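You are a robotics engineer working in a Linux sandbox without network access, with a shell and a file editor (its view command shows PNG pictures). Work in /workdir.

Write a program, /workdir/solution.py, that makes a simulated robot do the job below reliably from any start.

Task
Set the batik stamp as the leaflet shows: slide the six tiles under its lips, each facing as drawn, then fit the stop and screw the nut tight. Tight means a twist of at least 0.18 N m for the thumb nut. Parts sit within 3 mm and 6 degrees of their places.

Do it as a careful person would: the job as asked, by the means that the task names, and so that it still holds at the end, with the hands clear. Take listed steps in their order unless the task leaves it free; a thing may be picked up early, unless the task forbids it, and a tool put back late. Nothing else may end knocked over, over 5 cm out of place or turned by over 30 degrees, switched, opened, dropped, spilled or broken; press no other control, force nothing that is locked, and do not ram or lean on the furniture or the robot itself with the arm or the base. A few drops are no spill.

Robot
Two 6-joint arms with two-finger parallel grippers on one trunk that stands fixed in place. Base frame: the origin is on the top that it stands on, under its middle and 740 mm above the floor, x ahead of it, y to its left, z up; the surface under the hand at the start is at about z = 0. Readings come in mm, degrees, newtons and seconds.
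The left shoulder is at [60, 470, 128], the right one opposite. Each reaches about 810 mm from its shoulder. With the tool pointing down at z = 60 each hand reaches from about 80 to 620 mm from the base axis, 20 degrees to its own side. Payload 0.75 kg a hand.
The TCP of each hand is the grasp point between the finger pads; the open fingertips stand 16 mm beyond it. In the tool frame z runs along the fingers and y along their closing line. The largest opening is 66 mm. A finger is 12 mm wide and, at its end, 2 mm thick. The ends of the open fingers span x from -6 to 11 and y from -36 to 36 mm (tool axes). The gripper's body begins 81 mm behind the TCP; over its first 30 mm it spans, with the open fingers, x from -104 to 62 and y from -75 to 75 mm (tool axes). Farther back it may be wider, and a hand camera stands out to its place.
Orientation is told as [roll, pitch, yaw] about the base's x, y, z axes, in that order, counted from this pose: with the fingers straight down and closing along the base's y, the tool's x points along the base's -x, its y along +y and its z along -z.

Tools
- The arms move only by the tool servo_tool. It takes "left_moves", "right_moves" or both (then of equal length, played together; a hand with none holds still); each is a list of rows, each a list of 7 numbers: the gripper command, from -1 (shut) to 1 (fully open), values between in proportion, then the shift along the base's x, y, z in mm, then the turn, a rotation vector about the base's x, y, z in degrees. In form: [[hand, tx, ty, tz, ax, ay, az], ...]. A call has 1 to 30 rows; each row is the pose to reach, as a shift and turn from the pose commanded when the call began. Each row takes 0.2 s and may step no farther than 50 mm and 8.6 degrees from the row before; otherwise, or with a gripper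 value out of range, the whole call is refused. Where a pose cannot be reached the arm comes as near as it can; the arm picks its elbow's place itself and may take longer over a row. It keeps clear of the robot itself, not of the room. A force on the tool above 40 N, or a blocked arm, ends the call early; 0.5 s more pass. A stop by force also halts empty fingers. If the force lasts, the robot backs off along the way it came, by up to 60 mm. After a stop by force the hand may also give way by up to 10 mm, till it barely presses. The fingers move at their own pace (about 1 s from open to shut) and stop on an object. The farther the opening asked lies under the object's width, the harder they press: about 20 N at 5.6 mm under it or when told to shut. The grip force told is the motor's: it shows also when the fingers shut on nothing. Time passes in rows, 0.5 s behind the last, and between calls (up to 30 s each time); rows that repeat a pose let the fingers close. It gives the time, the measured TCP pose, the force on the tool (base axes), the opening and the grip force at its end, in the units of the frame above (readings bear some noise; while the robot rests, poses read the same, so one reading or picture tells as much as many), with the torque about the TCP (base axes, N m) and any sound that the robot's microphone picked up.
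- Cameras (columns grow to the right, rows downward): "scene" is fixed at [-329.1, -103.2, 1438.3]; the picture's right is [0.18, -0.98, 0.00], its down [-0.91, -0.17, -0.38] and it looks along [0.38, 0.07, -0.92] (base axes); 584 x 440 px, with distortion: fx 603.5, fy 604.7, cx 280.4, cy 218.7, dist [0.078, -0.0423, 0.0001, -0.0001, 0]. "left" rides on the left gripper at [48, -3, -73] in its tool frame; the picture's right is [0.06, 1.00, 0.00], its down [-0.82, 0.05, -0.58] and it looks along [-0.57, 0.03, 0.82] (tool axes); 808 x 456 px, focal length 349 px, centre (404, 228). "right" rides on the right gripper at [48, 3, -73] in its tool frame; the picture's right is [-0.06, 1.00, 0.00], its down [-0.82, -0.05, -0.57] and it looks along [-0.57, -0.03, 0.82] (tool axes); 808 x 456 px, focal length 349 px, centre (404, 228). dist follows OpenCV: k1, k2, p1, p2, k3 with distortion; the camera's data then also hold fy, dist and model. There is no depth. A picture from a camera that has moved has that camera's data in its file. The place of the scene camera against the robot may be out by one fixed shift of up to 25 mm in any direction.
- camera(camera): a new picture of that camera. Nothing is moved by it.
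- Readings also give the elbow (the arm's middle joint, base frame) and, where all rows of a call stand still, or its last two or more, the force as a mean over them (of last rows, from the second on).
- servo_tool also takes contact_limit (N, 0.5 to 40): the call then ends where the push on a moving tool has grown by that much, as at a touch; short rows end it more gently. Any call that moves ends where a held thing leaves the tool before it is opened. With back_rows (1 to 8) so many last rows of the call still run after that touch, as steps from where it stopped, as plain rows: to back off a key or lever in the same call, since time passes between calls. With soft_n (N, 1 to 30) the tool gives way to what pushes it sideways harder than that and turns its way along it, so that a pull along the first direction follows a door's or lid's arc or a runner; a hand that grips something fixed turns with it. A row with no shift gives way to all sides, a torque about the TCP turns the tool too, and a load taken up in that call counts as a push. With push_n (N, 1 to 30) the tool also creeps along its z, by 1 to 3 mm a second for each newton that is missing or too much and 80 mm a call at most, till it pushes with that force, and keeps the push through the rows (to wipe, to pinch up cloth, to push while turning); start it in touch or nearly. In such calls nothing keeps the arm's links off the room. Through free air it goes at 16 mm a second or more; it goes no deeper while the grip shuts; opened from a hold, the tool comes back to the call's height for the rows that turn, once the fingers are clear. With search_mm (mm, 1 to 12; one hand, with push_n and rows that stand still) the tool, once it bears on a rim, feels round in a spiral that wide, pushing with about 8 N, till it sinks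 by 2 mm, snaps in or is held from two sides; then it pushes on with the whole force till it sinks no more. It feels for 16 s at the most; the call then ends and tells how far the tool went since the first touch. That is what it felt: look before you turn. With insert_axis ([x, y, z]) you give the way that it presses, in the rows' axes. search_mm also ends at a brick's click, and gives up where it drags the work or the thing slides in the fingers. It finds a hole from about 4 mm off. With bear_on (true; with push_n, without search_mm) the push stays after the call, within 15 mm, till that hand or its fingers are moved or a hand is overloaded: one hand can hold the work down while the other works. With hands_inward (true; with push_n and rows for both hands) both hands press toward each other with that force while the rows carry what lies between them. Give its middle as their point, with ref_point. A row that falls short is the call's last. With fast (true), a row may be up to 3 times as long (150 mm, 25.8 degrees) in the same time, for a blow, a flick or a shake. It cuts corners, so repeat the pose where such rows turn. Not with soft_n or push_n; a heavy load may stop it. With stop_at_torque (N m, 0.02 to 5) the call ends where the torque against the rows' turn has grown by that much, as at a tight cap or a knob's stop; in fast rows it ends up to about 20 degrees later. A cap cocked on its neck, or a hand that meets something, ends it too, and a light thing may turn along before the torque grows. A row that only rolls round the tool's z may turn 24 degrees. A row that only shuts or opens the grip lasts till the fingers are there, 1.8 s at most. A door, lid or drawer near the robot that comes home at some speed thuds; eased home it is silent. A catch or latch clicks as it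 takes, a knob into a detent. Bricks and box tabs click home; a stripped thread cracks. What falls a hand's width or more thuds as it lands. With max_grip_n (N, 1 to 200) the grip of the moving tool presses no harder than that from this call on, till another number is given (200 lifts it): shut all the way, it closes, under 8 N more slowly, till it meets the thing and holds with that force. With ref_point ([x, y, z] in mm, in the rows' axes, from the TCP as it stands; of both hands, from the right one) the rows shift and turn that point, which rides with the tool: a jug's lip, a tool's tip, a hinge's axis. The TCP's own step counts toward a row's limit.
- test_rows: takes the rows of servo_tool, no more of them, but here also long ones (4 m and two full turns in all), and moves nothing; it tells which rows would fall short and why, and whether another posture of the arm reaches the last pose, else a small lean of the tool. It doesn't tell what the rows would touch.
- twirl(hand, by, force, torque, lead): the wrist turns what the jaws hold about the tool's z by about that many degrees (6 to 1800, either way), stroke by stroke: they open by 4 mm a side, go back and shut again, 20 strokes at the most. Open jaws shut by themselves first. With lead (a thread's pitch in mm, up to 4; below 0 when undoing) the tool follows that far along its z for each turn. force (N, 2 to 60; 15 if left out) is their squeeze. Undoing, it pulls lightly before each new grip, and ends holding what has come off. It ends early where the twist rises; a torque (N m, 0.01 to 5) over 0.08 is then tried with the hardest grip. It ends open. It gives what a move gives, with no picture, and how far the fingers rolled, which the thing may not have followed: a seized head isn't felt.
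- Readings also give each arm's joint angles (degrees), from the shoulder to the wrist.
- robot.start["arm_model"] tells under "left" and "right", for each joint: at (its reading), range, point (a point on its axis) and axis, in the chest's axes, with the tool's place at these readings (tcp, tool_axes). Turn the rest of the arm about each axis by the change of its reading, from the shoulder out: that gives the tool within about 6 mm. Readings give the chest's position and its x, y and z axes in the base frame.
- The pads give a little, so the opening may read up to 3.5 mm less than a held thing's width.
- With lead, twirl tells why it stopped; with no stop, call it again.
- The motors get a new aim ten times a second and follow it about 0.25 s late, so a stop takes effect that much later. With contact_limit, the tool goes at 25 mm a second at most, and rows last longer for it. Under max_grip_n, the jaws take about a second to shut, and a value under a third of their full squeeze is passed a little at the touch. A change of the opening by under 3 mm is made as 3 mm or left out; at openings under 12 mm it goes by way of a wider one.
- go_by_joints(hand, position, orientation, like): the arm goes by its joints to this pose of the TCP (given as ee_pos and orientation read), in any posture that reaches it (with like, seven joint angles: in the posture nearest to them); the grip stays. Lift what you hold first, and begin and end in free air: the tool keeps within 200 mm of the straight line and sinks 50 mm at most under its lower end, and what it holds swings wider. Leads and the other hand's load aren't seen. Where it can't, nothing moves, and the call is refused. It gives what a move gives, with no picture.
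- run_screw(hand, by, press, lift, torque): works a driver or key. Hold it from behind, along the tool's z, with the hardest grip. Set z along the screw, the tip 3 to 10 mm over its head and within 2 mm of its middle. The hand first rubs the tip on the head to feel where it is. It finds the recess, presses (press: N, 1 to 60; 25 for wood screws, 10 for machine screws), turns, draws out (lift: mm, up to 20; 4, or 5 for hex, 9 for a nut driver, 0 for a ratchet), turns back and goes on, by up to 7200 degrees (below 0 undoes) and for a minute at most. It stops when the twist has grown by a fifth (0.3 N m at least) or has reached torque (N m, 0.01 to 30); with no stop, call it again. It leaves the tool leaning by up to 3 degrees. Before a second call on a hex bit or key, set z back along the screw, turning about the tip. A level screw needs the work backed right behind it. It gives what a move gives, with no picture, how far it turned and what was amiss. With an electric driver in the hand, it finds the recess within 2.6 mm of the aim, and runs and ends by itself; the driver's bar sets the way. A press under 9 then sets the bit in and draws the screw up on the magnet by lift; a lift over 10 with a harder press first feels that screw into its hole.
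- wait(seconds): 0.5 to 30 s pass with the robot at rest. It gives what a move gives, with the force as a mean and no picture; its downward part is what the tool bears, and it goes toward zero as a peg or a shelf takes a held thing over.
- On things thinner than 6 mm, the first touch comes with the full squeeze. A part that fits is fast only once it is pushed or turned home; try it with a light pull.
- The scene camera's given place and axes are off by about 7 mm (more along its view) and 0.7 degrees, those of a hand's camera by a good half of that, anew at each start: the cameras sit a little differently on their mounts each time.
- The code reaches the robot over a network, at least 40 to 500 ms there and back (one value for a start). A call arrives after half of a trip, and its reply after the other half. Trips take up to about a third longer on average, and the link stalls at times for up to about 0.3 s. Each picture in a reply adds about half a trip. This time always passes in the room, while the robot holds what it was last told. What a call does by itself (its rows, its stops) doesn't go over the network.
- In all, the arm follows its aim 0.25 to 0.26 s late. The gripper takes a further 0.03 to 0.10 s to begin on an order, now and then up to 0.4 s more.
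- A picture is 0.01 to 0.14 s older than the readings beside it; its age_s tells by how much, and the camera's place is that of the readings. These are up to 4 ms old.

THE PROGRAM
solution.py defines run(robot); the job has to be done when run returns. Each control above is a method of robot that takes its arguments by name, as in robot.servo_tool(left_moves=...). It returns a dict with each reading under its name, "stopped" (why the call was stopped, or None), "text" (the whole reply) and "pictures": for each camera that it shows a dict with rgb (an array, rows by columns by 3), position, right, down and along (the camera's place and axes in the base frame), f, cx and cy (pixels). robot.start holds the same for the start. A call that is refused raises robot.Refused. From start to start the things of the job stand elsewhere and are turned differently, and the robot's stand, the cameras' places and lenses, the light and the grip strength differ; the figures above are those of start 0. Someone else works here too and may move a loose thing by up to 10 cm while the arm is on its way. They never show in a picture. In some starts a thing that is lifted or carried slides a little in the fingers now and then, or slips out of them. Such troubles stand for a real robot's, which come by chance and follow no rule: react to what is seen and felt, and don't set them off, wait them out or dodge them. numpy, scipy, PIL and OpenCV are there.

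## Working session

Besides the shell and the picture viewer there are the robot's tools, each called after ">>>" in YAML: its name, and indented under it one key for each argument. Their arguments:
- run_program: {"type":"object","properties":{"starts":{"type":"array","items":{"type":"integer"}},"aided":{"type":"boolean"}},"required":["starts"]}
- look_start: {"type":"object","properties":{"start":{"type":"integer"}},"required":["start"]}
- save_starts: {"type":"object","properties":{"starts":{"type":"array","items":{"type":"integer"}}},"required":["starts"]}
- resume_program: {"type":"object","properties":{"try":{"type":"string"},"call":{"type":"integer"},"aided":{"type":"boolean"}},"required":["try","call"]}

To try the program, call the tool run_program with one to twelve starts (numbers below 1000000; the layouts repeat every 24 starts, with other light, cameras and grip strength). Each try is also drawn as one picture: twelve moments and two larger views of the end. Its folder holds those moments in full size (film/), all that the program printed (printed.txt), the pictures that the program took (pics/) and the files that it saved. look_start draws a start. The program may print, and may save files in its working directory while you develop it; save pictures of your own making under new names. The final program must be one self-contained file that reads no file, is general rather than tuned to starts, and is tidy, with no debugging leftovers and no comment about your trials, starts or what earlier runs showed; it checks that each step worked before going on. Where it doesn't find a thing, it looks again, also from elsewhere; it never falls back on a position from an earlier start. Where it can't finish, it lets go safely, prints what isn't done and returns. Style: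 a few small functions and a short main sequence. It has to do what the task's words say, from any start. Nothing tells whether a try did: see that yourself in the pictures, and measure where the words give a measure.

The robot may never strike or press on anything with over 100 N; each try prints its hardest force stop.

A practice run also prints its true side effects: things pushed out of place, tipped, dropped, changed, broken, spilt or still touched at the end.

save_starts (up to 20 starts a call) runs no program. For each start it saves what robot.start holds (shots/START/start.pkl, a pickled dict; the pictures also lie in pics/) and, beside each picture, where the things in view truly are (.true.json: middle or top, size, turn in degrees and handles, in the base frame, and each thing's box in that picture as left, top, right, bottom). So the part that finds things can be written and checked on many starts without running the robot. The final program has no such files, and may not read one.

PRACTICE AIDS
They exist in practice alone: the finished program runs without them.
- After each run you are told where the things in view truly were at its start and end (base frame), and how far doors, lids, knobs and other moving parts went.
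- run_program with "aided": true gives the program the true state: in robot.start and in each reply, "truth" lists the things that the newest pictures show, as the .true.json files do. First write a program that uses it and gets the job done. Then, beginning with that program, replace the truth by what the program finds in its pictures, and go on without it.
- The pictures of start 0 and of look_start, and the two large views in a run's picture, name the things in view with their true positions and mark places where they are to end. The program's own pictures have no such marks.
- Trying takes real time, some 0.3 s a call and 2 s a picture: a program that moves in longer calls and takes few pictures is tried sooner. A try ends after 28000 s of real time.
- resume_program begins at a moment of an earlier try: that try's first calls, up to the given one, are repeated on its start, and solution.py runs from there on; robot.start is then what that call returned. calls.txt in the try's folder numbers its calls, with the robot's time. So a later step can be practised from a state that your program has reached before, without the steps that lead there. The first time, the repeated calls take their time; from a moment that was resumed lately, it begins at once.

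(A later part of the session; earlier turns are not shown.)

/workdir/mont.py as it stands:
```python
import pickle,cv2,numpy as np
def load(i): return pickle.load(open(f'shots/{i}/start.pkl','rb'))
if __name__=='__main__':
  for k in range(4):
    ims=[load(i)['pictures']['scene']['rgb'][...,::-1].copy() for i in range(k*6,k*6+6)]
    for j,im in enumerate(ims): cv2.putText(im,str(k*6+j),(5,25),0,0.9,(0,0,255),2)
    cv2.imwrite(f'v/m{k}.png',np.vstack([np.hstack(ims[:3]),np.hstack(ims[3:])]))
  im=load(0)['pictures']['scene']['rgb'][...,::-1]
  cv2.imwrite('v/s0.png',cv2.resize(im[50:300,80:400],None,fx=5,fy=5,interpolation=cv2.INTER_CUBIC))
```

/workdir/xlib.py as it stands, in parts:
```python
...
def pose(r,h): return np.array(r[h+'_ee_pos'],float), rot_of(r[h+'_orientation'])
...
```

View /workdir/runs/003_start3/film.png

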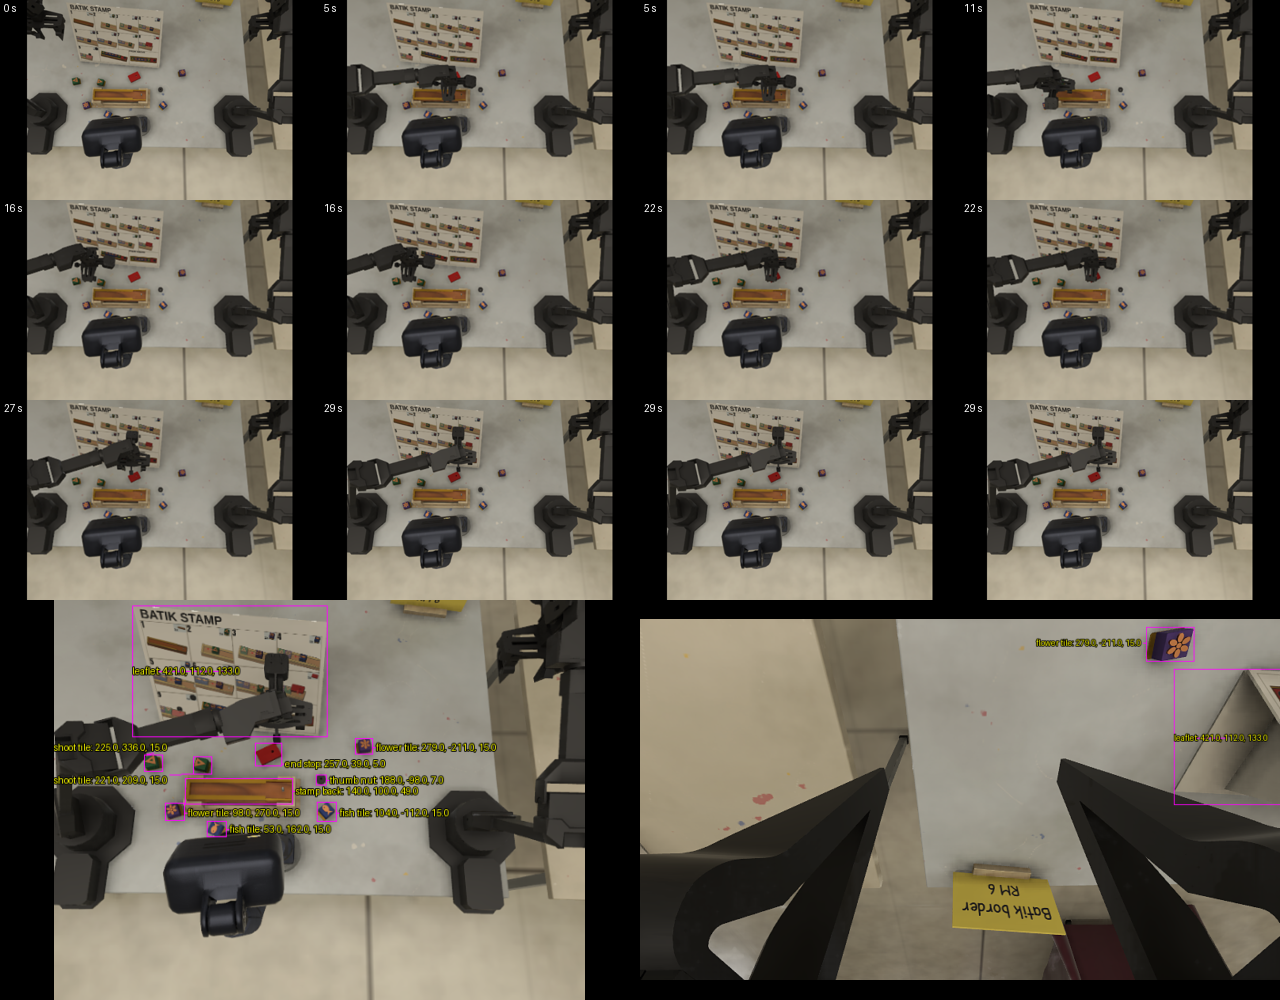

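```bash
cd /workdir; cat > show.py <<'E'
import sys,cv2,numpy as np
# show.py out cols scale files...
out,cols,sc=sys.argv[1],int(sys.argv[2]),float(sys.argv[3])
ims=[]
for f in sys.argv[4:]:
    im=cv2.imread(f); im=cv2.resize(im,None,fx=sc,fy=sc,interpolation=cv2.INTER_AREA if sc<1 else cv2.INTER_CUBIC)
    cv2.putText(im,f.split('/')[-1][:-4],(5,18),0,0.55,(0,0,255),2); ims.append(im)
H=max(i.shape[0] for i in ims);W=max(i.shape[1] for i in ims)
ims=[np.pad(i,((0,H-i.shape[0]),(0,W-i.shape[1]),(0,0))) for i in ims]
while len(ims)%cols: ims.append(np.zeros_like(ims[0]))
cv2.imwrite(out,np.vstack([np.hstack(ims[k:k+cols]) for k in range(0,len(ims),cols)]))
E
python3 show.py v/a.png 2 1 runs/003_start3/pics/0{03,06,09,12,14,18,23,29}_left.png; cat runs/003_start3/pics/006_left.json; python3 -c "
import pickle
for i in range(24):
    s=pickle.load(open(f'shots/{i}/start.pkl','rb'))
    from xlib import *
    o=[]
    for h in ('left','right'):
        p=s['pictures'][h]; t,R=pose(s,h)
        o.append(f\"{p['f']} {p['cx']} {p['cy']} {p.get('dist','')} {np.round(R.T@(p['position']-t),0)} {np.round(R.T@p['along'],2)}\")
    print(i,*o)
"
```

```text
{"position": [139.8, 86.7, 212.2], "right": [0.9986, 0.0519, -0.0039], "down": [0.0447, -0.8179, 0.5737], "along": [0.0266, -0.573, -0.8191], "f": 349.4, "cx": 404.0, "cy": 228.0, "age_s": 0.023}0 349.4 404.0 228.0  [ 47.  -3. -72.] [-0.57  0.04  0.82] 349.4 404.0 228.0  [ 48.   3. -73.] [-0.57 -0.03  0.82]
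1 349.4 404.0 228.0  [ 49.  -3. -72.] [-0.57  0.04  0.82] 349.4 404.0 228.0  [ 48.   3. -73.] [-0.57 -0.03  0.82]
2 349.4 404.0 228.0  [ 47.  -3. -72.] [-0.57  0.03  0.82] 349.4 404.0 228.0  [ 48.   3. -73.] [-0.57 -0.04  0.82]
3 349.4 404.0 228.0  [ 49.  -2. -72.] [-0.57  0.04  0.82] 349.4 404.0 228.0  [ 47.   3. -73.] [-0.57 -0.03  0.82]
4 349.4 404.0 228.0  [ 47.  -2. -72.] [-0.57  0.03  0.82] 349.4 404.0 228.0  [ 48.   3. -73.] [-0.57 -0.04  0.82]
5 349.4 404.0 228.0  [ 49.  -2. -72.] [-0.57  0.03  0.82] 349.4 404.0 228.0  [ 47.   3. -73.] [-0.57 -0.04  0.82]
6 349.4 404.0 228.0  [ 48.  -3. -72.] [-0.57  0.04  0.82] 349.4 404.0 228.0  [ 47.   4. -73.] [-0.57 -0.04  0.82]
7 349.4 404.0 228.0  [ 47.  -2. -72.] [-0.57  0.04  0.82] 349.4 404.0 228.0  [ 48.   3. -73.] [-0.57 -0.03  0.82]
8 349.4 404.0 228.0  [ 47.  -2. -72.] [-0.57  0.03  0.82] 349.4 404.0 228.0  [ 48.   2. -73.] [-0.57 -0.04  0.82]
9 349.4 404.0 228.0  [ 48.  -4. -72.] [-0.57  0.03  0.82] 349.4 404.0 228.0  [ 48.   3. -73.] [-0.58 -0.04  0.82]
10 349.4 404.0 228.0  [ 48.  -4. -72.] [-0.57  0.03  0.82] 349.4 404.0 228.0  [ 48.   3. -73.] [-0.57 -0.04  0.82]
11 349.4 404.0 228.0  [ 48.  -3. -72.] [-0.58  0.03  0.82] 349.4 404.0 228.0  [ 48.   3. -73.] [-0.57 -0.03  0.82]
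12 349.4 404.0 228.0  [ 47.  -2. -72.] [-0.57  0.03  0.82] 349.4 404.0 228.0  [ 48.   2. -73.] [-0.57 -0.04  0.82]
13 349.4 404.0 228.0  [ 47.  -4. -72.] [-0.57  0.03  0.82] 349.4 404.0 228.0  [ 48.   3. -73.] [-0.57 -0.03  0.82]
14 349.4 404.0 228.0  [ 49.  -4. -72.] [-0.57  0.03  0.82] 349.4 404.0 228.0  [ 48.   4. -73.] [-0.57 -0.04  0.82]
15 349.4 404.0 228.0  [ 48.  -2. -72.] [-0.57  0.03  0.82] 349.4 404.0 228.0  [ 48.   3. -74.] [-0.57 -0.03  0.82]
16 349.4 404.0 228.0  [ 49.  -3. -72.] [-0.57  0.03  0.82] 349.4 404.0 228.0  [ 47.   3. -73.] [-0.57 -0.04  0.82]
17 349.4 404.0 228.0  [ 48.  -4. -72.] [-0.57  0.03  0.82] 349.4 404.0 228.0  [ 48.   3. -73.] [-0.57 -0.03  0.82]
18 349.4 404.0 228.0  [ 48.  -3. -72.] [-0.57  0.03  0.82] 349.4 404.0 228.0  [ 48.   3. -73.] [-0.57 -0.03  0.82]
19 349.4 404.0 228.0  [ 47.  -3. -72.] [-0.57  0.04  0.82] 349.4 404.0 228.0  [ 48.   3. -73.] [-0.57 -0.03  0.82]
20 349.4 404.0 228.0  [ 49.  -2. -72.] [-0.57  0.03  0.82] 349.4 404.0 228.0  [ 47.   3. -73.] [-0.57 -0.04  0.82]
21 349.4 404.0 228.0  [ 48.  -3. -72.] [-0.57  0.04  0.82] 349.4 404.0 228.0  [ 47.   3. -73.] [-0.57 -0.03  0.82]
22 349.4 404.0 228.0  [ 47.  -3. -72.] [-0.57  0.04  0.82] 349.4 404.0 228.0  [ 48.   2. -73.] [-0.57 -0.03  0.82]
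23 349.4 404.0 228.0  [ 48.  -2. -72.] [-0.57  0.04  0.82] 349.4 404.0 228.0  [ 47.   2. -73.] [-0.57 -0.03  0.82]
```

View /workdir/v/a.png

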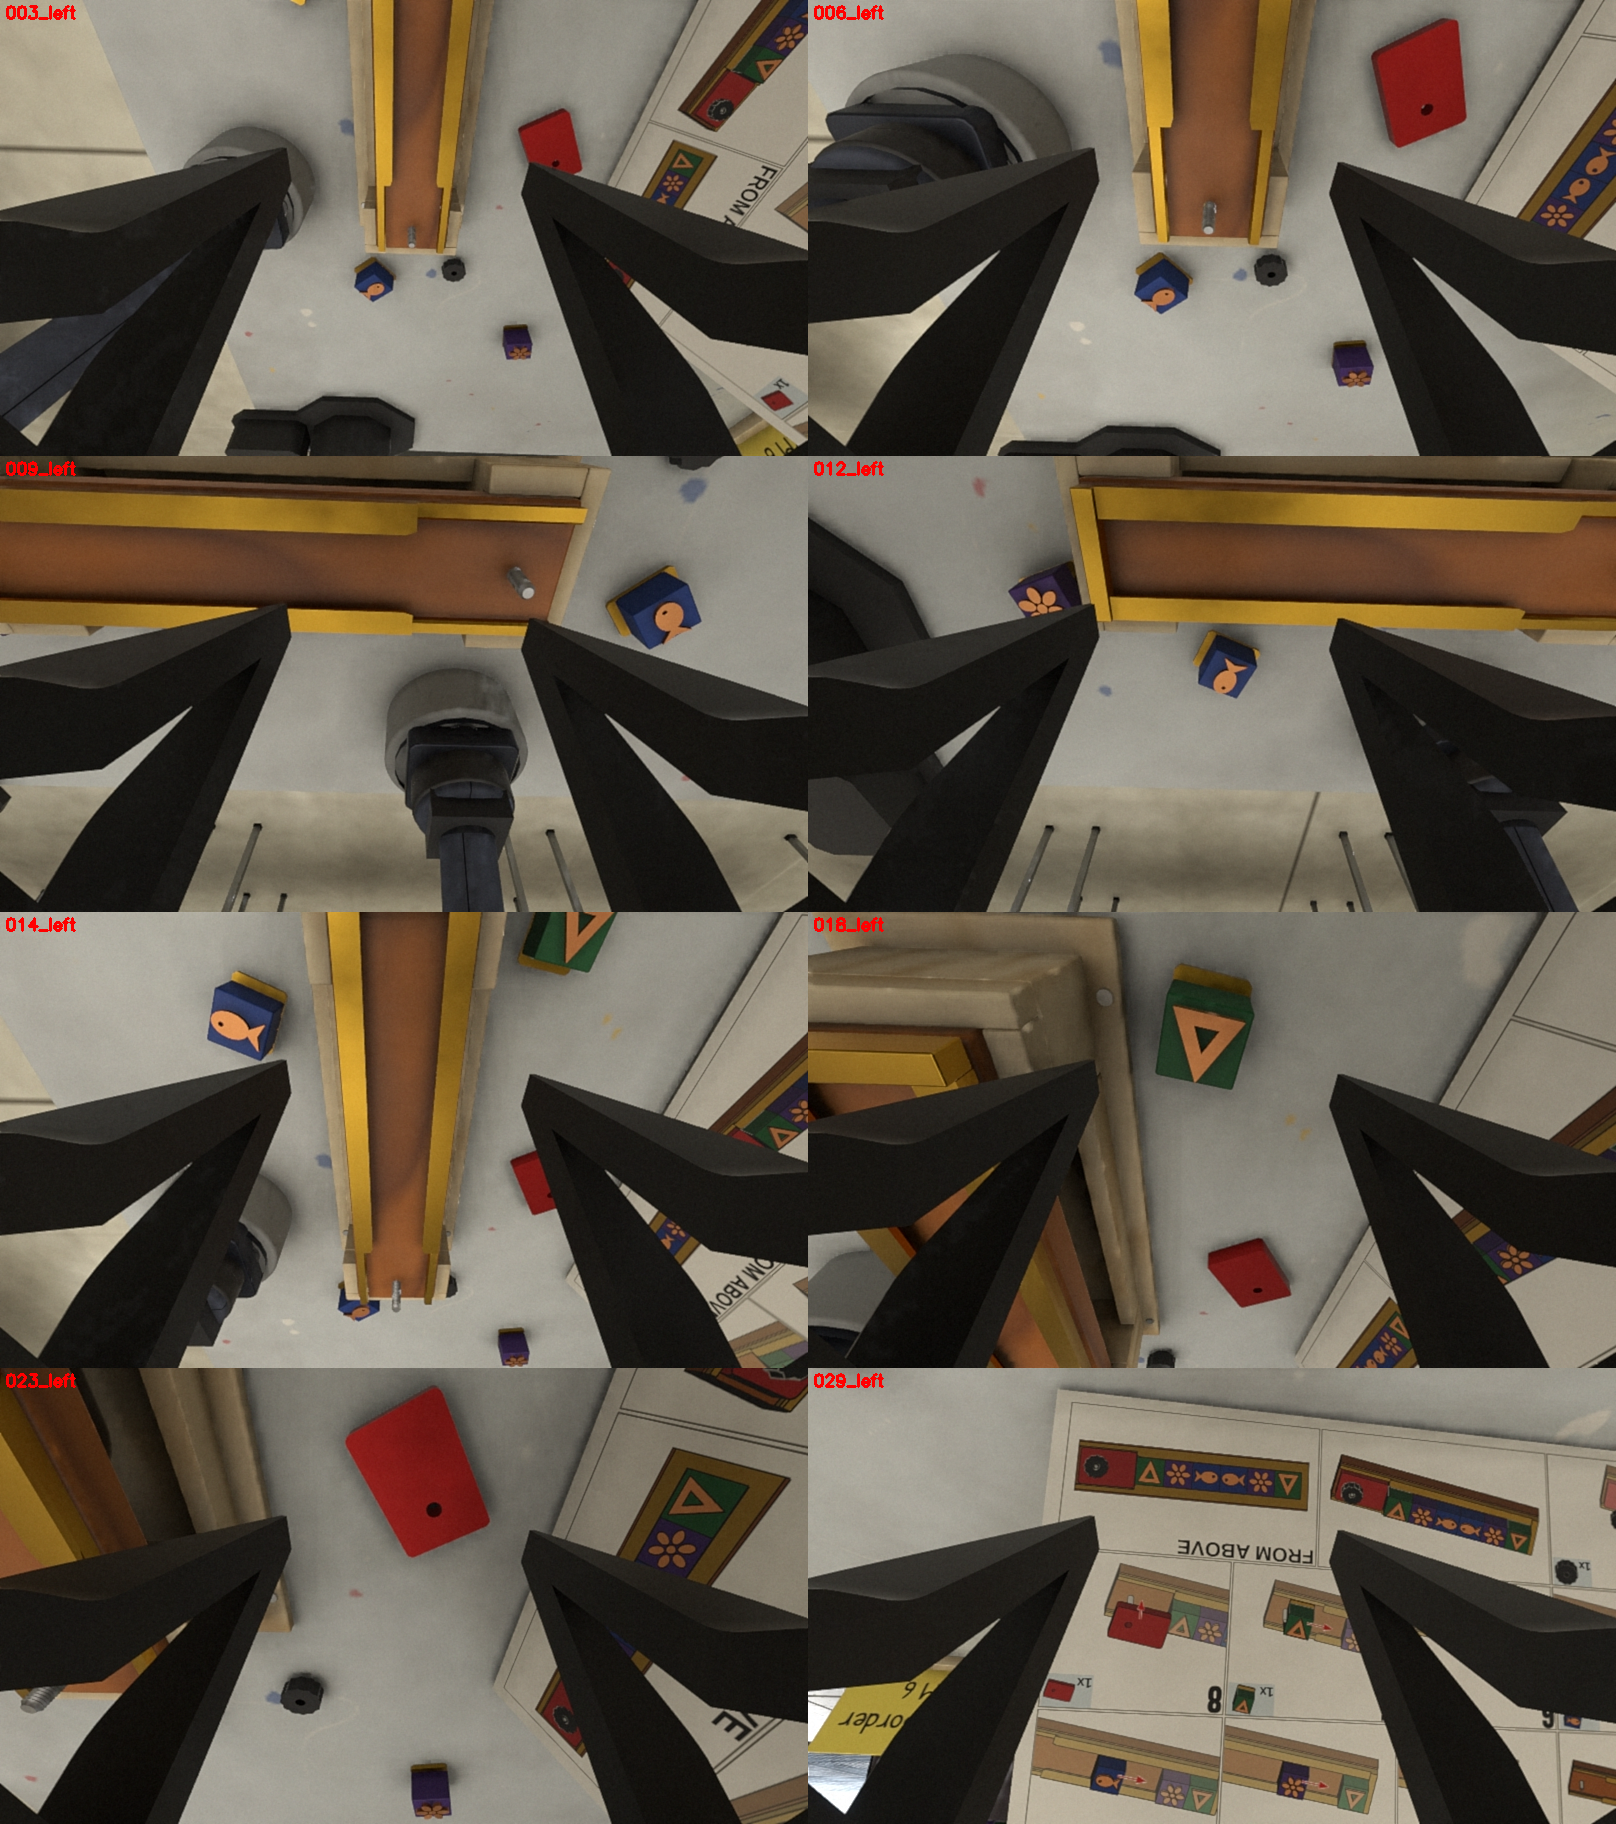

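```bash
cd /workdir; python3 -c "
import cv2,numpy as np
d='runs/003_start3/pics/'
a=cv2.imread(d+'029_left.png')[40:200,250:750][::-1,::-1]
a=cv2.resize(a,None,fx=3,fy=3,interpolation=cv2.INTER_CUBIC)
b=cv2.imread(d+'009_left.png')[0:220,330:710]; b=cv2.resize(b,(750,434),interpolation=cv2.INTER_CUBIC)
c=cv2.imread(d+'006_left.png')[100:320,230:610]; c=cv2.resize(c,(750,434),interpolation=cv2.INTER_CUBIC)
cv2.imwrite('v/a.png',np.vstack([a,np.hstack([b,c])]))
"
cat > leafs.py <<'E'
import pickle,cv2,numpy as np,json
from mont import load
def proj(p,P):
    R=np.array([p['right'],p['down'],p['along']]); q=(np.asarray(P,float)-p['position'])@R.T
    x=q[...,:2]/q[...,2:]
    if 'dist' in p:
        r2=(x**2).sum(-1,keepdims=True); x=x*(1+p['dist'][0]*r2+p['dist'][1]*r2**2)
    return x*[p['f'],p.get('fy',p['f'])]+[p['cx'],p['cy']]
out=[]
for i in range(24):
    s=load(i); T={}
    for c in ('scene','left','right'):
      for x in json.load(open(f'shots/{i}/pics/000_{c}.true.json'))['things']: T[x['name']]=x
    if 'leaflet' not in T: continue
    L=T['leaflet']; a=np.radians(L['yaw']); ex=np.array([np.cos(a),np.sin(a),0]); ey=np.array([-np.sin(a),np.cos(a),0])
    c=np.array(L['centre']); c[2]=0
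    u,v=np.meshgrid(np.linspace(-130,220,700),np.linspace(110,-10,240))
    up=(ey*96+[0,0,265]); up/=np.linalg.norm(up)
    P=c-ey*96+u[...,None]*ex+v[...,None]*up
    m=proj(s['pictures']['scene'],P).astype('f4')
    im=cv2.remap(s['pictures']['scene']['rgb'][...,::-1].copy(),m[...,0],m[...,1],cv2.INTER_CUBIC)
    cv2.putText(im,str(i),(5,25),0,0.9,(0,0,255),2); out.append(cv2.resize(im,None,fx=.8,fy=.8))
while len(out)%3: out.append(out[0]*0)
cv2.imwrite('v/b.png',np.vstack([np.hstack(out[k:k+3]) for k in range(0,len(out),3)]))
E
python3 leafs.py
```

```text
(no output)
```

View /workdir/v/a.png

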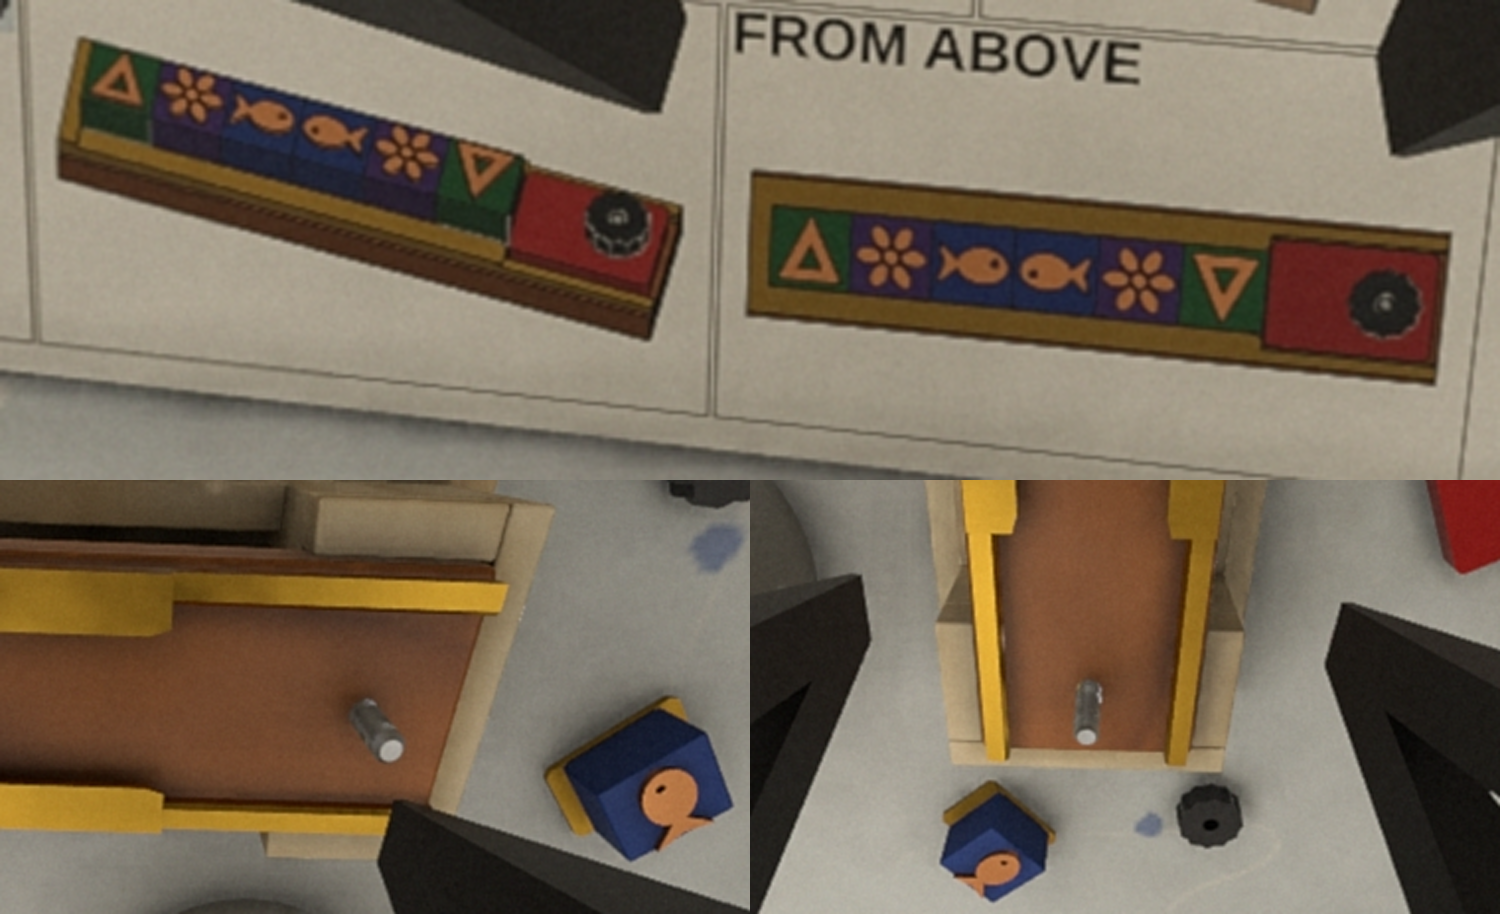

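View /workdir/v/b.png

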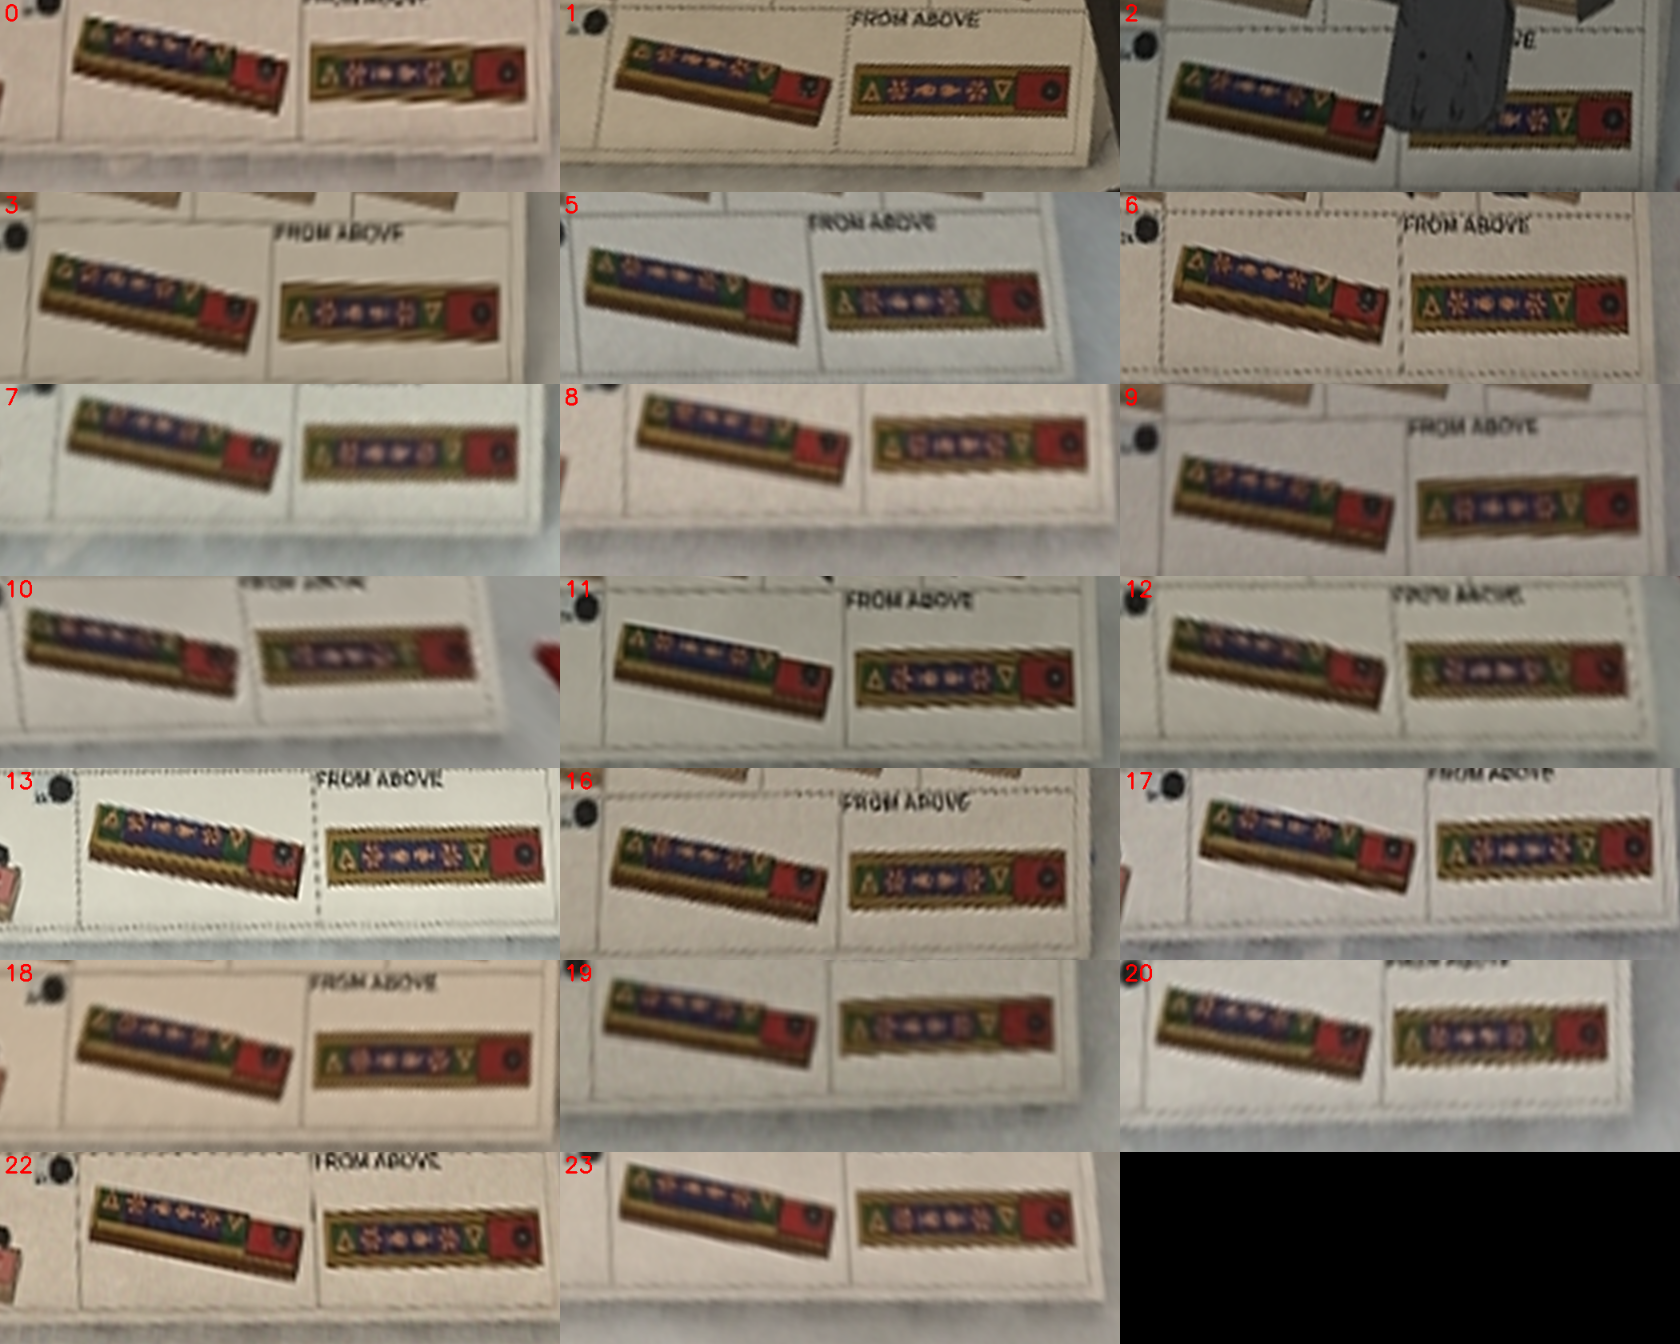

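```bash
cd /workdir; cat > kin.py <<'E'
import numpy as np
from scipy.spatial.transform import Rotation as Rot
R0=np.diag([-1.,1.,-1.])
def rx(a): c,s=np.cos(a),np.sin(a); return np.array([[1,0,0],[0,c,-s],[0,s,c]])
def ry(a): c,s=np.cos(a),np.sin(a); return np.array([[c,0,s],[0,1,0],[-s,0,c]])
def rz(a): c,s=np.cos(a),np.sin(a); return np.array([[c,-s,0],[s,c,0],[0,0,1]])
def T_(R,p): T=np.eye(4); T[:3,:3]=R; T[:3,3]=p; return T
def mk(p,o): return T_(Rot.from_euler('xyz',o,degrees=True).as_matrix()@R0,p)
def rd(r,h): return mk(r[h+'_ee_pos'],r[h+'_orientation'])
SH={'left':np.array([60,470,128.]),'right':np.array([60,-470,128.])}
L1=np.hypot(60,300);A1=np.arctan2(60,300);L2=300.;L3=199.8
def fk(h,q):
    q=np.radians(q); B=rz(q[0])
    e=SH[h]+B@ry(q[1]+A1)@[0,0,L1]; F=B@ry(q[1]+q[2]); w=e+F@[0,0,L2]
    R=F@rz(q[3])@ry(q[4])@rz(q[5])
    return T_(R,w+R[:,2]*L3)
def ik(h,T):
    w=T[:3,3]-T[:3,2]*L3-SH[h]; q0=np.arctan2(w[1],w[0]); r=np.hypot(w[0],w[1]); d=np.linalg.norm(w)
    q1=np.arctan2(r,w[2])-np.arccos((L1**2+d*d-L2**2)/(2*L1*d))-A1
    q2=np.pi-np.arccos((L1**2+L2**2-d*d)/(2*L1*L2))+A1
    M=(rz(q0)@ry(q1+q2)).T@T[:3,:3]
    return np.degrees([q0,q1,q2,np.arctan2(M[1,2],M[0,2]),np.arccos(M[2,2]),np.arctan2(M[2,1],-M[2,0])])
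E
python3 -c "
from kin import *
import pickle
np.set_printoptions(precision=2,suppress=True,linewidth=200)
for t,r in pickle.load(open('runs/003_start3/log.pkl','rb')):
    if t=='move':
        for h in ('left','right')[:1+(r['clock']<2)]: print(ik(h,rd(r,h)),r[h+'_joint angles'], np.abs(fk(h,ik(h,rd(r,h)))-rd(r,h)).max()<1e-6)
"
cat kin.py - > solution.py <<'E'
import pickle
def run(robot):
    h='right'; log=[]
    S={'cmd':rd(robot.start,h)}
    def go(T,tag,hold=0,pic=False,g=1):
        C=S['cmd']; d=T[:3,3]-C[:3,3]; w=Rot.from_matrix(T[:3,:3]@C[:3,:3].T).as_rotvec(degrees=True)
        n=int(max(np.linalg.norm(d)/40,np.linalg.norm(w)/8))+1
        rows=[[g,*map(float,d*min(i+1,n)/n),*map(float,w*min(i+1,n)/n)] for i in range(n+hold)]
        r=robot.servo_tool(right_moves=rows); S['cmd']=T
        if r['stopped']: print(tag,r['stopped'])
        p=robot.camera(camera=h)['pictures'][h] if pic else None
        log.append(dict(tag=tag,cmd=T,r=r,pic=p))
    go(mk([200,-250,330],[0,0,45]),'a'); go(mk([140,-50,220],[0,0,90]),'a',pic=True)
    T=mk([140,30,135],[0,0,90]); go(T,'a',pic=True)
    for i in range(2):
        r=robot.wait(seconds=3); log.append(dict(tag='wait',cmd=T,r=r,pic=None))
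    q=ik(h,T)
    for j in range(6):
        amp=[1.5,2,2,3,3,4][j]
        for k,s in enumerate([1,.75,.5,.25,0,-.25,-.5,-.75,-1,-.75,-.5,-.25,0,.25,.5,.75,1,0]):
            dq=np.zeros(6); dq[j]=s*amp
            go(fk(h,q+dq),f'j{j}',pic=k%4==0)
    for p,o in [([140,30,120],[0,0,60]),([140,30,120],[0,0,120]),([150,20,130],[0,0,150]),([160,20,130],[0,0,180]),([160,20,130],[0,0,-130]),([140,20,130],[0,0,-90]),([140,60,160],[0,0,-90]),([140,60,160],[0,0,170]),([140,60,130],[0,0,90]),([140,100,150],[20,0,90]),([140,150,130],[25,0,90]),([140,-20,150],[-15,0,90]),([170,0,140],[0,15,90]),([160,0,140],[0,-15,90]),([160,0,120],[0,0,30])]:
        go(mk(p,o),'v',pic=True)
    for g in (0.5,0,-.3,-1): go(S['cmd'],'g',hold=5,pic=True,g=g)
    pickle.dump(log,open('log.pkl','wb'))
E
```

```text
[-57.   -15.15  86.34  -0.43 109.23 -12.74] [57.0, -15.1, 0.0, 86.3, 0.4, 109.2, 12.7] True
[ -0.01 -19.23  90.99  -0.1  108.83   0.15] [0.0, -19.1, 0.0, 90.9, -0.1, 108.9, 0.1] True
[-78.16   2.36  89.35  -0.37  88.47  12.05] [78.1, 2.5, 0.0, 89.3, 0.4, 88.5, -12.1] True
[-79.04  17.    84.04  -0.16  79.19  11.39] [79.0, 17.0, 0.0, 84.0, 0.2, 79.2, -11.5] True
[-79.11  17.1   83.93  -0.79  78.68  55.75] [79.1, 17.2, 0.0, 83.8, 0.8, 78.7, -55.8] True
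[-79.16  17.1   84.4   -0.76  78.85 100.89] [79.2, 17.2, 0.0, 84.4, 0.7, 78.8, -100.9] True
[-75.65  -6.86 114.15  -0.1   73.15 104.68] [75.6, -6.8, 0.0, 114.1, 0.1, 73.1, -104.7] True
[-75.39  -6.59 114.52   1.38  72.75  14.6 ] [75.4, -6.5, 0.0, 114.4, -1.4, 72.8, -14.7] True
[-57.83  -6.59 114.57   0.01  72.6   31.97] [57.9, -6.5, 0.0, 114.5, -0.1, 72.6, -31.9] True
[-57.57  -1.55 122.98  -0.3   57.79  32.39] [57.6, -1.5, 0.0, 122.9, 0.2, 57.8, -32.4] True
[-57.7   -5.74 115.58  -0.01  71.46  32.19] [57.7, -5.6, 0.0, 115.5, 0.0, 71.5, -32.3] True
[-66.3   22.93  74.77   0.25  81.86  23.87] [66.3, 23.1, 0.0, 74.6, -0.2, 81.9, -24.0] True
[-66.22  25.79  82.54   0.18  70.83  23.92] [66.2, 25.9, 0.0, 82.4, -0.2, 70.9, -23.9] True
[-68.32  22.9   72.88   0.04  86.24  21.36] [68.3, 23.0, 0.0, 72.8, -0.1, 86.3, -21.4] True
[-70.06  23.56  65.95   2.41  91.52 -69.65] [70.1, 23.7, 0.0, 65.8, -2.4, 91.6, 69.6] True
[-71.86  27.77  63.73  18.66  82.96 -73.13] [71.8, 27.9, 0.0, 63.6, -18.6, 83.0, 73.1] True
```

>>> run_program:
  starts: [3,27]

```text
start 3: the program ran to its end; ended at 166 s after 183 calls; force stops 0; side effects: none; picture: runs/004_start3/film.png
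truly, at the start (base frame, mm): shoot tile middle [225.0, 336.0, 15.0], turned 15.0 degrees; flower tile middle [279.0, -211.0, 15.0], turned 9.0 degrees; fish tile middle [53.0, 162.0, 15.0], turned 156.0 degrees; fish tile middle [104.0, -112.0, 15.0], turned 42.0 degrees; flower tile middle [98.0, 270.0, 15.0], turned 20.0 degrees; shoot tile middle [221.0, 209.0, 15.0], turned 169.0 degrees; end stop middle [257.0, 39.0, 5.0], turned -62.0 degrees; thumb nut middle [188.0, -98.0, 7.0], turned -30.0 degrees; leaflet middle [421.0, 112.0, 133.0], turned -94.0 degrees; stamp back middle [140.0, 100.0, 49.0], turned -90.0 degrees
truly, at the end (base frame, mm): shoot tile middle [225.0, 336.0, 15.0], turned 15.0 degrees; flower tile middle [279.0, -211.0, 15.0], turned 9.0 degrees; fish tile middle [53.0, 162.0, 15.0], turned 156.0 degrees; fish tile middle [104.0, -112.0, 15.0], turned 42.0 degrees; flower tile middle [98.0, 270.0, 15.0], turned 20.0 degrees; shoot tile middle [221.0, 209.0, 15.0], turned 169.0 degrees; end stop middle [257.0, 39.0, 5.0], turned -62.0 degrees; thumb nut middle [188.0, -98.0, 7.0], turned -30.0 degrees; stamp back middle [140.0, 100.0, 49.0], turned -90.0 degrees; leaflet middle [421.0, 112.0, 133.0], turned -94.0 degrees

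start 27: the program ran to its end; ended at 154 s after 183 calls; force stops 0; side effects: none; picture: runs/004_start27/film.png
truly, at the start (base frame, mm): shoot tile middle [225.0, 336.0, 15.0], turned 15.0 degrees; flower tile middle [279.0, -211.0, 15.0], turned 9.0 degrees; fish tile middle [53.0, 162.0, 15.0], turned 156.0 degrees; fish tile middle [104.0, -112.0, 15.0], turned 42.0 degrees; flower tile middle [98.0, 270.0, 15.0], turned 20.0 degrees; shoot tile middle [221.0, 209.0, 15.0], turned 169.0 degrees; end stop middle [257.0, 39.0, 5.0], turned -62.0 degrees; thumb nut middle [188.0, -98.0, 7.0], turned -30.0 degrees; leaflet middle [421.0, 112.0, 133.0], turned -94.0 degrees; stamp back middle [140.0, 100.0, 49.0], turned -90.0 degrees
truly, at the end (base frame, mm): shoot tile middle [225.0, 336.0, 15.0], turned 15.0 degrees; flower tile middle [279.0, -211.0, 15.0], turned 9.0 degrees; fish tile middle [53.0, 162.0, 15.0], turned 156.0 degrees; fish tile middle [104.0, -112.0, 15.0], turned 42.0 degrees; flower tile middle [98.0, 270.0, 15.0], turned 20.0 degrees; shoot tile middle [221.0, 209.0, 15.0], turned 169.0 degrees; end stop middle [257.0, 39.0, 5.0], turned -62.0 degrees; thumb nut middle [188.0, -98.0, 7.0], turned -30.0 degrees; stamp back middle [140.0, 100.0, 49.0], turned -90.0 degrees; leaflet middle [421.0, 112.0, 133.0], turned -94.0 degrees
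```

```bash
cd /workdir; python3 -c "import matplotlib; print(matplotlib.__version__)"; python3 -c "
from kin import *
import pickle
np.set_printoptions(precision=2,suppress=True,linewidth=200,sign=' ',floatmode='fixed')
A=[pickle.load(open(f'runs/004_start{s}/log.pkl','rb')) for s in (3,27)]
for i,(a,b) in enumerate(zip(*A)):
    if a['tag'] in('j3','j5') and i%2: continue
    qc=ik('right',a['cmd']); 
    if a['tag'][0]=='j':
        j=int(a['tag'][1]); print(a['tag'],'%.2f'%qc[j],*['%.2f'%ik('right',rd(x['r'],'right'))[j] for x in (a,b)],end=' | ' if (i-5)%6<5 else '\n')
    else: print(a['tag'],qc.round(0).astype(int),*[qc-ik('right',rd(x['r'],'right')) for x in (a,b)],a['r']['right_force'],a['r']['right_finger_gap'])
"
```

```text
a [ 58 -16  87   0 109  13] [-0.21  0.40 -0.68  0.14 -0.05  0.04] [ 0.14  0.36 -0.79  0.11  0.00 -0.03] [-2.0, -3.6, -3.1] 66.0
a [ 79  13  74   0  93 -11] [-0.18  0.55 -1.60 -0.21  0.51 -0.58] [ 0.02  0.80 -1.79 -0.01  0.48 -0.28] [0.1, -5.0, -3.0] 66.0
a [81 31 62  0 86 -9] [ 0.16  0.96 -2.45 -0.18  0.75  0.17] [-0.08  1.11 -2.55 -0.01  0.83 -0.18] [-1.4, -7.0, -0.4] 66.0
wait [81 31 62  0 86 -9] [ 0.12  0.72 -2.07 -0.10  0.72  0.13] [-0.06  1.05 -2.39 -0.05  1.02 -0.15] [-0.4, -6.3, 0.1] 66.0
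wait [81 31 62  0 86 -9] [ 0.12  0.69 -2.01 -0.12  0.79  0.12] [-0.07  0.94 -2.23 -0.05  0.98 -0.16] [-1.3, -5.3, -0.9] 66.0
j0 82.41 82.28 82.46 | j0 82.03 82.04 82.25 | j0 81.66 81.66 81.95 | j0 81.28 81.35 81.47 | j0 80.91 80.83 81.07 | j0 80.53 80.67 80.70
j0 80.16 80.21 80.39 | j0 79.78 79.79 80.05 | j0 79.41 79.51 79.71 | j0 79.78 79.65 79.72 | j0 80.16 80.19 80.18 | j0 80.53 80.34 80.28
j0 80.91 80.68 80.87 | j0 81.28 80.98 81.18 | j0 81.66 81.44 81.62 | j0 82.03 82.00 81.93 | j0 82.41 82.20 82.40 | j0 80.91 80.71 80.84
j1 33.25 32.78 33.09 | j1 32.75 32.90 33.06 | j1 32.25 32.85 33.08 | j1 31.75 32.83 32.91 | j1 31.25 32.70 32.75 | j1 30.75 32.32 32.42
j1 30.25 31.79 31.74 | j1 29.75 31.03 31.28 | j1 29.25 30.49 30.64 | j1 29.75 30.46 30.63 | j1 30.25 30.42 30.66 | j1 30.75 30.44 30.63
j1 31.25 31.05 30.69 | j1 31.75 31.63 31.36 | j1 32.25 32.21 31.76 | j1 32.75 32.80 32.36 | j1 33.25 33.06 32.75 | j1 31.25 32.84 32.46
j2 64.29 64.50 64.87 | j2 63.79 64.61 64.92 | j2 63.29 64.20 64.30 | j2 62.79 63.56 63.97 | j2 62.29 63.59 63.14 | j2 61.79 62.96 62.99
j2 61.29 62.52 62.35 | j2 60.79 62.00 61.71 | j2 60.29 61.53 60.92 | j2 60.79 61.38 61.10 | j2 61.29 61.73 61.60 | j2 61.79 62.69 62.19
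j2 62.29 62.76 63.00 | j2 62.79 62.80 63.24 | j2 63.29 63.77 63.66 | j2 63.79 64.06 64.59 | j2 64.29 64.53 65.20 | j2 62.29 63.39 63.44
j3 2.25 2.50 2.64 | j3 0.75 1.00 0.90 | j3 -0.75 -0.61 -0.31
j3 -2.25 -1.86 -1.91 | j3 -2.25 -2.42 -2.39 | j3 -0.75 -0.89 -1.00
j3 0.75 0.43 0.86 | j3 2.25 2.28 2.08 | j3 0.00 0.33 0.45
j4 89.46 88.62 88.53 | j4 88.71 88.41 88.68 | j4 87.96 87.79 87.48 | j4 87.21 87.36 87.36 | j4 86.46 86.43 86.39 | j4 85.71 85.49 85.21
j4 84.96 84.78 84.88 | j4 84.21 84.06 84.24 | j4 83.46 83.37 83.30 | j4 84.21 83.89 83.52 | j4 84.96 84.00 84.47 | j4 85.71 84.67 84.69
j4 86.46 85.35 85.53 | j4 87.21 86.33 86.51 | j4 87.96 87.35 87.40 | j4 88.71 88.00 88.59 | j4 89.46 88.33 89.05 | j4 86.46 86.34 86.66
j5 -6.09 -5.62 -6.10 | j5 -8.09 -8.06 -7.77 | j5 -10.09 -9.93 -9.82
j5 -12.09 -11.76 -12.02 | j5 -12.09 -12.34 -12.28 | j5 -10.09 -10.15 -10.20
j5 -8.09 -8.34 -8.51 | j5 -6.09 -6.36 -6.19 | j5 -9.09 -8.63 -8.86
v [ 81  32  65   0  84  21] [ 0.05 -0.06 -0.32  0.15  0.22  0.44] [ 0.03 -0.08 -0.53 -0.14  0.24  0.15] [0.9, 2.1, 1.8] 66.0
v [ 81  32  65   0  84 -39] [ 0.06 -0.09 -0.71 -0.25  0.47  0.09] [ 0.12 -0.14 -0.78 -0.47  0.54  0.07] [-0.1, 1.3, 1.1] 66.0
v [ 80  29  66   0  84 -70] [ 0.08 -1.74  0.31 -0.35 -0.15 -0.08] [ 0.03 -1.78  0.05 -0.54 -0.09  0.09] [1.5, 9.7, -0.2] 66.0
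v [  78   30   66    0   85 -102] [ 0.18 -1.21 -0.11 -0.72 -0.67  0.17] [ 0.17 -1.15 -0.37 -0.63 -0.44 -0.05] [-1.2, -4.0, -2.0] 66.0
v [  78   30   66    0   85 -152] [ 0.23 -1.24  0.76 -0.39 -1.48 -0.23] [ 0.17 -1.15  0.22 -0.47 -0.98  0.02] [-1.0, -2.8, -1.0] 66.0
v [  81   29   67    0   84  171] [  0.43  -2.01   2.06   0.21  -1.98 345.11] [  0.37  -2.00   2.03   0.20  -2.05 345.16] [-0.2, 1.6, -0.4] 66.0
v [  81   40   42    0   98  171] [  0.44  -2.04   2.72   0.22  -2.61 345.88] [  0.41  -1.98   2.52   0.23  -2.36 345.85] [-1.7, -10.2, -3.5] 66.0
v [ 81  40  42   0  98 -89] [  0.77  -2.39   2.36  -0.67  -2.08 -13.43] [  0.64  -2.16   1.72  -0.59  -1.37 -13.44] [1.1, 5.5, 1.0] 66.0
v [81 39 49  0 91 -9] [  0.77  -1.47  -0.30  -0.44   0.10 -13.43] [  0.61  -1.57  -0.49  -0.54   0.51 -13.69] [0.7, 6.9, -0.4] 66.0
v [                  75 -9223372036854775808 -9223372036854775808 -9223372036854775808 -9223372036854775808 -9223372036854775808] [-1.45   nan   nan   nan   nan   nan] [-1.36   nan   nan   nan   nan   nan] [-1.5, -4.8, -1.0] 66.0
v [                  75 -9223372036854775808 -9223372036854775808 -9223372036854775808 -9223372036854775808 -9223372036854775808] [-1.69   nan   nan   nan   nan   nan] [-1.61   nan   nan   nan   nan   nan] [-0.9, -0.2, 0.9] 66.0
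v [ 86  19  80 -15  80  -1] [ -4.19  11.21 -17.72  11.58   3.33 -22.41] [ -4.27  11.18 -17.97  11.97   3.44 -22.39] [0.4, 6.1, 1.2] 66.0
v [ 78  38  50  -3 106 -12] [ -2.58  17.86 -28.58  10.68  12.84 -16.22] [ -2.63  17.49 -28.11  10.84  12.60 -16.31] [-0.4, -7.6, -1.3] 66.0
v [ 77  15  88   4  62 -15] [ -3.38  12.26 -16.33  14.54   4.76 -24.69] [ -3.31  12.16 -16.44  14.52   4.89 -24.63] [0.6, 5.4, 1.0] 66.0
v [ 78  26  74   0  80  48] [ -1.60   6.91 -10.08   8.42  -6.11 -16.60] [ -1.66   6.80 -10.06   8.54  -6.30 -16.68] [-0.6, -7.2, -2.0] 66.0
g [ 78  26  74   0  80  48] [ -1.54   6.86  -9.95   8.18  -6.21 -16.68] [ -1.64   6.73  -9.93   8.48  -6.42 -17.05] [-0.3, -4.5, -2.7] 49.9
g [ 78  26  74   0  80  48] [ -1.54   6.62  -9.68   8.35  -6.60 -16.68] [ -1.47   6.66  -9.78   8.19  -6.51 -16.79] [-1.5, -5.8, -2.1] 32.9
g [ 78  26  74   0  80  48] [ -1.53   6.61  -9.63   8.22  -6.59 -16.63] [ -1.45   6.69  -9.79   8.16  -6.43 -16.76] [-0.9, -3.6, 0.0] 23.0
g [ 78  26  74   0  80  48] [ -1.52   6.58  -9.53   8.31  -6.62 -16.64] [ -1.49   6.68  -9.78   8.24  -6.40 -16.83] [0.0, -2.4, -0.3] 0.0Traceback (most recent call last):
  File "<string>", line 1, in <module>
    import matplotlib; print(matplotlib.__version__)
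    ^^^^^^^^^^^^^^^^^
ModuleNotFoundError: No module named 'matplotlib'
/workdir/kin.py:19: RuntimeWarning: invalid value encountered in arccos
  q1=np.arctan2(r,w[2])-np.arccos((L1**2+d*d-L2**2)/(2*L1*d))-A1
/workdir/kin.py:20: RuntimeWarning: invalid value encountered in arccos
  q2=np.pi-np.arccos((L1**2+L2**2-d*d)/(2*L1*L2))+A1
<string>:11: RuntimeWarning: invalid value encountered in cast
```

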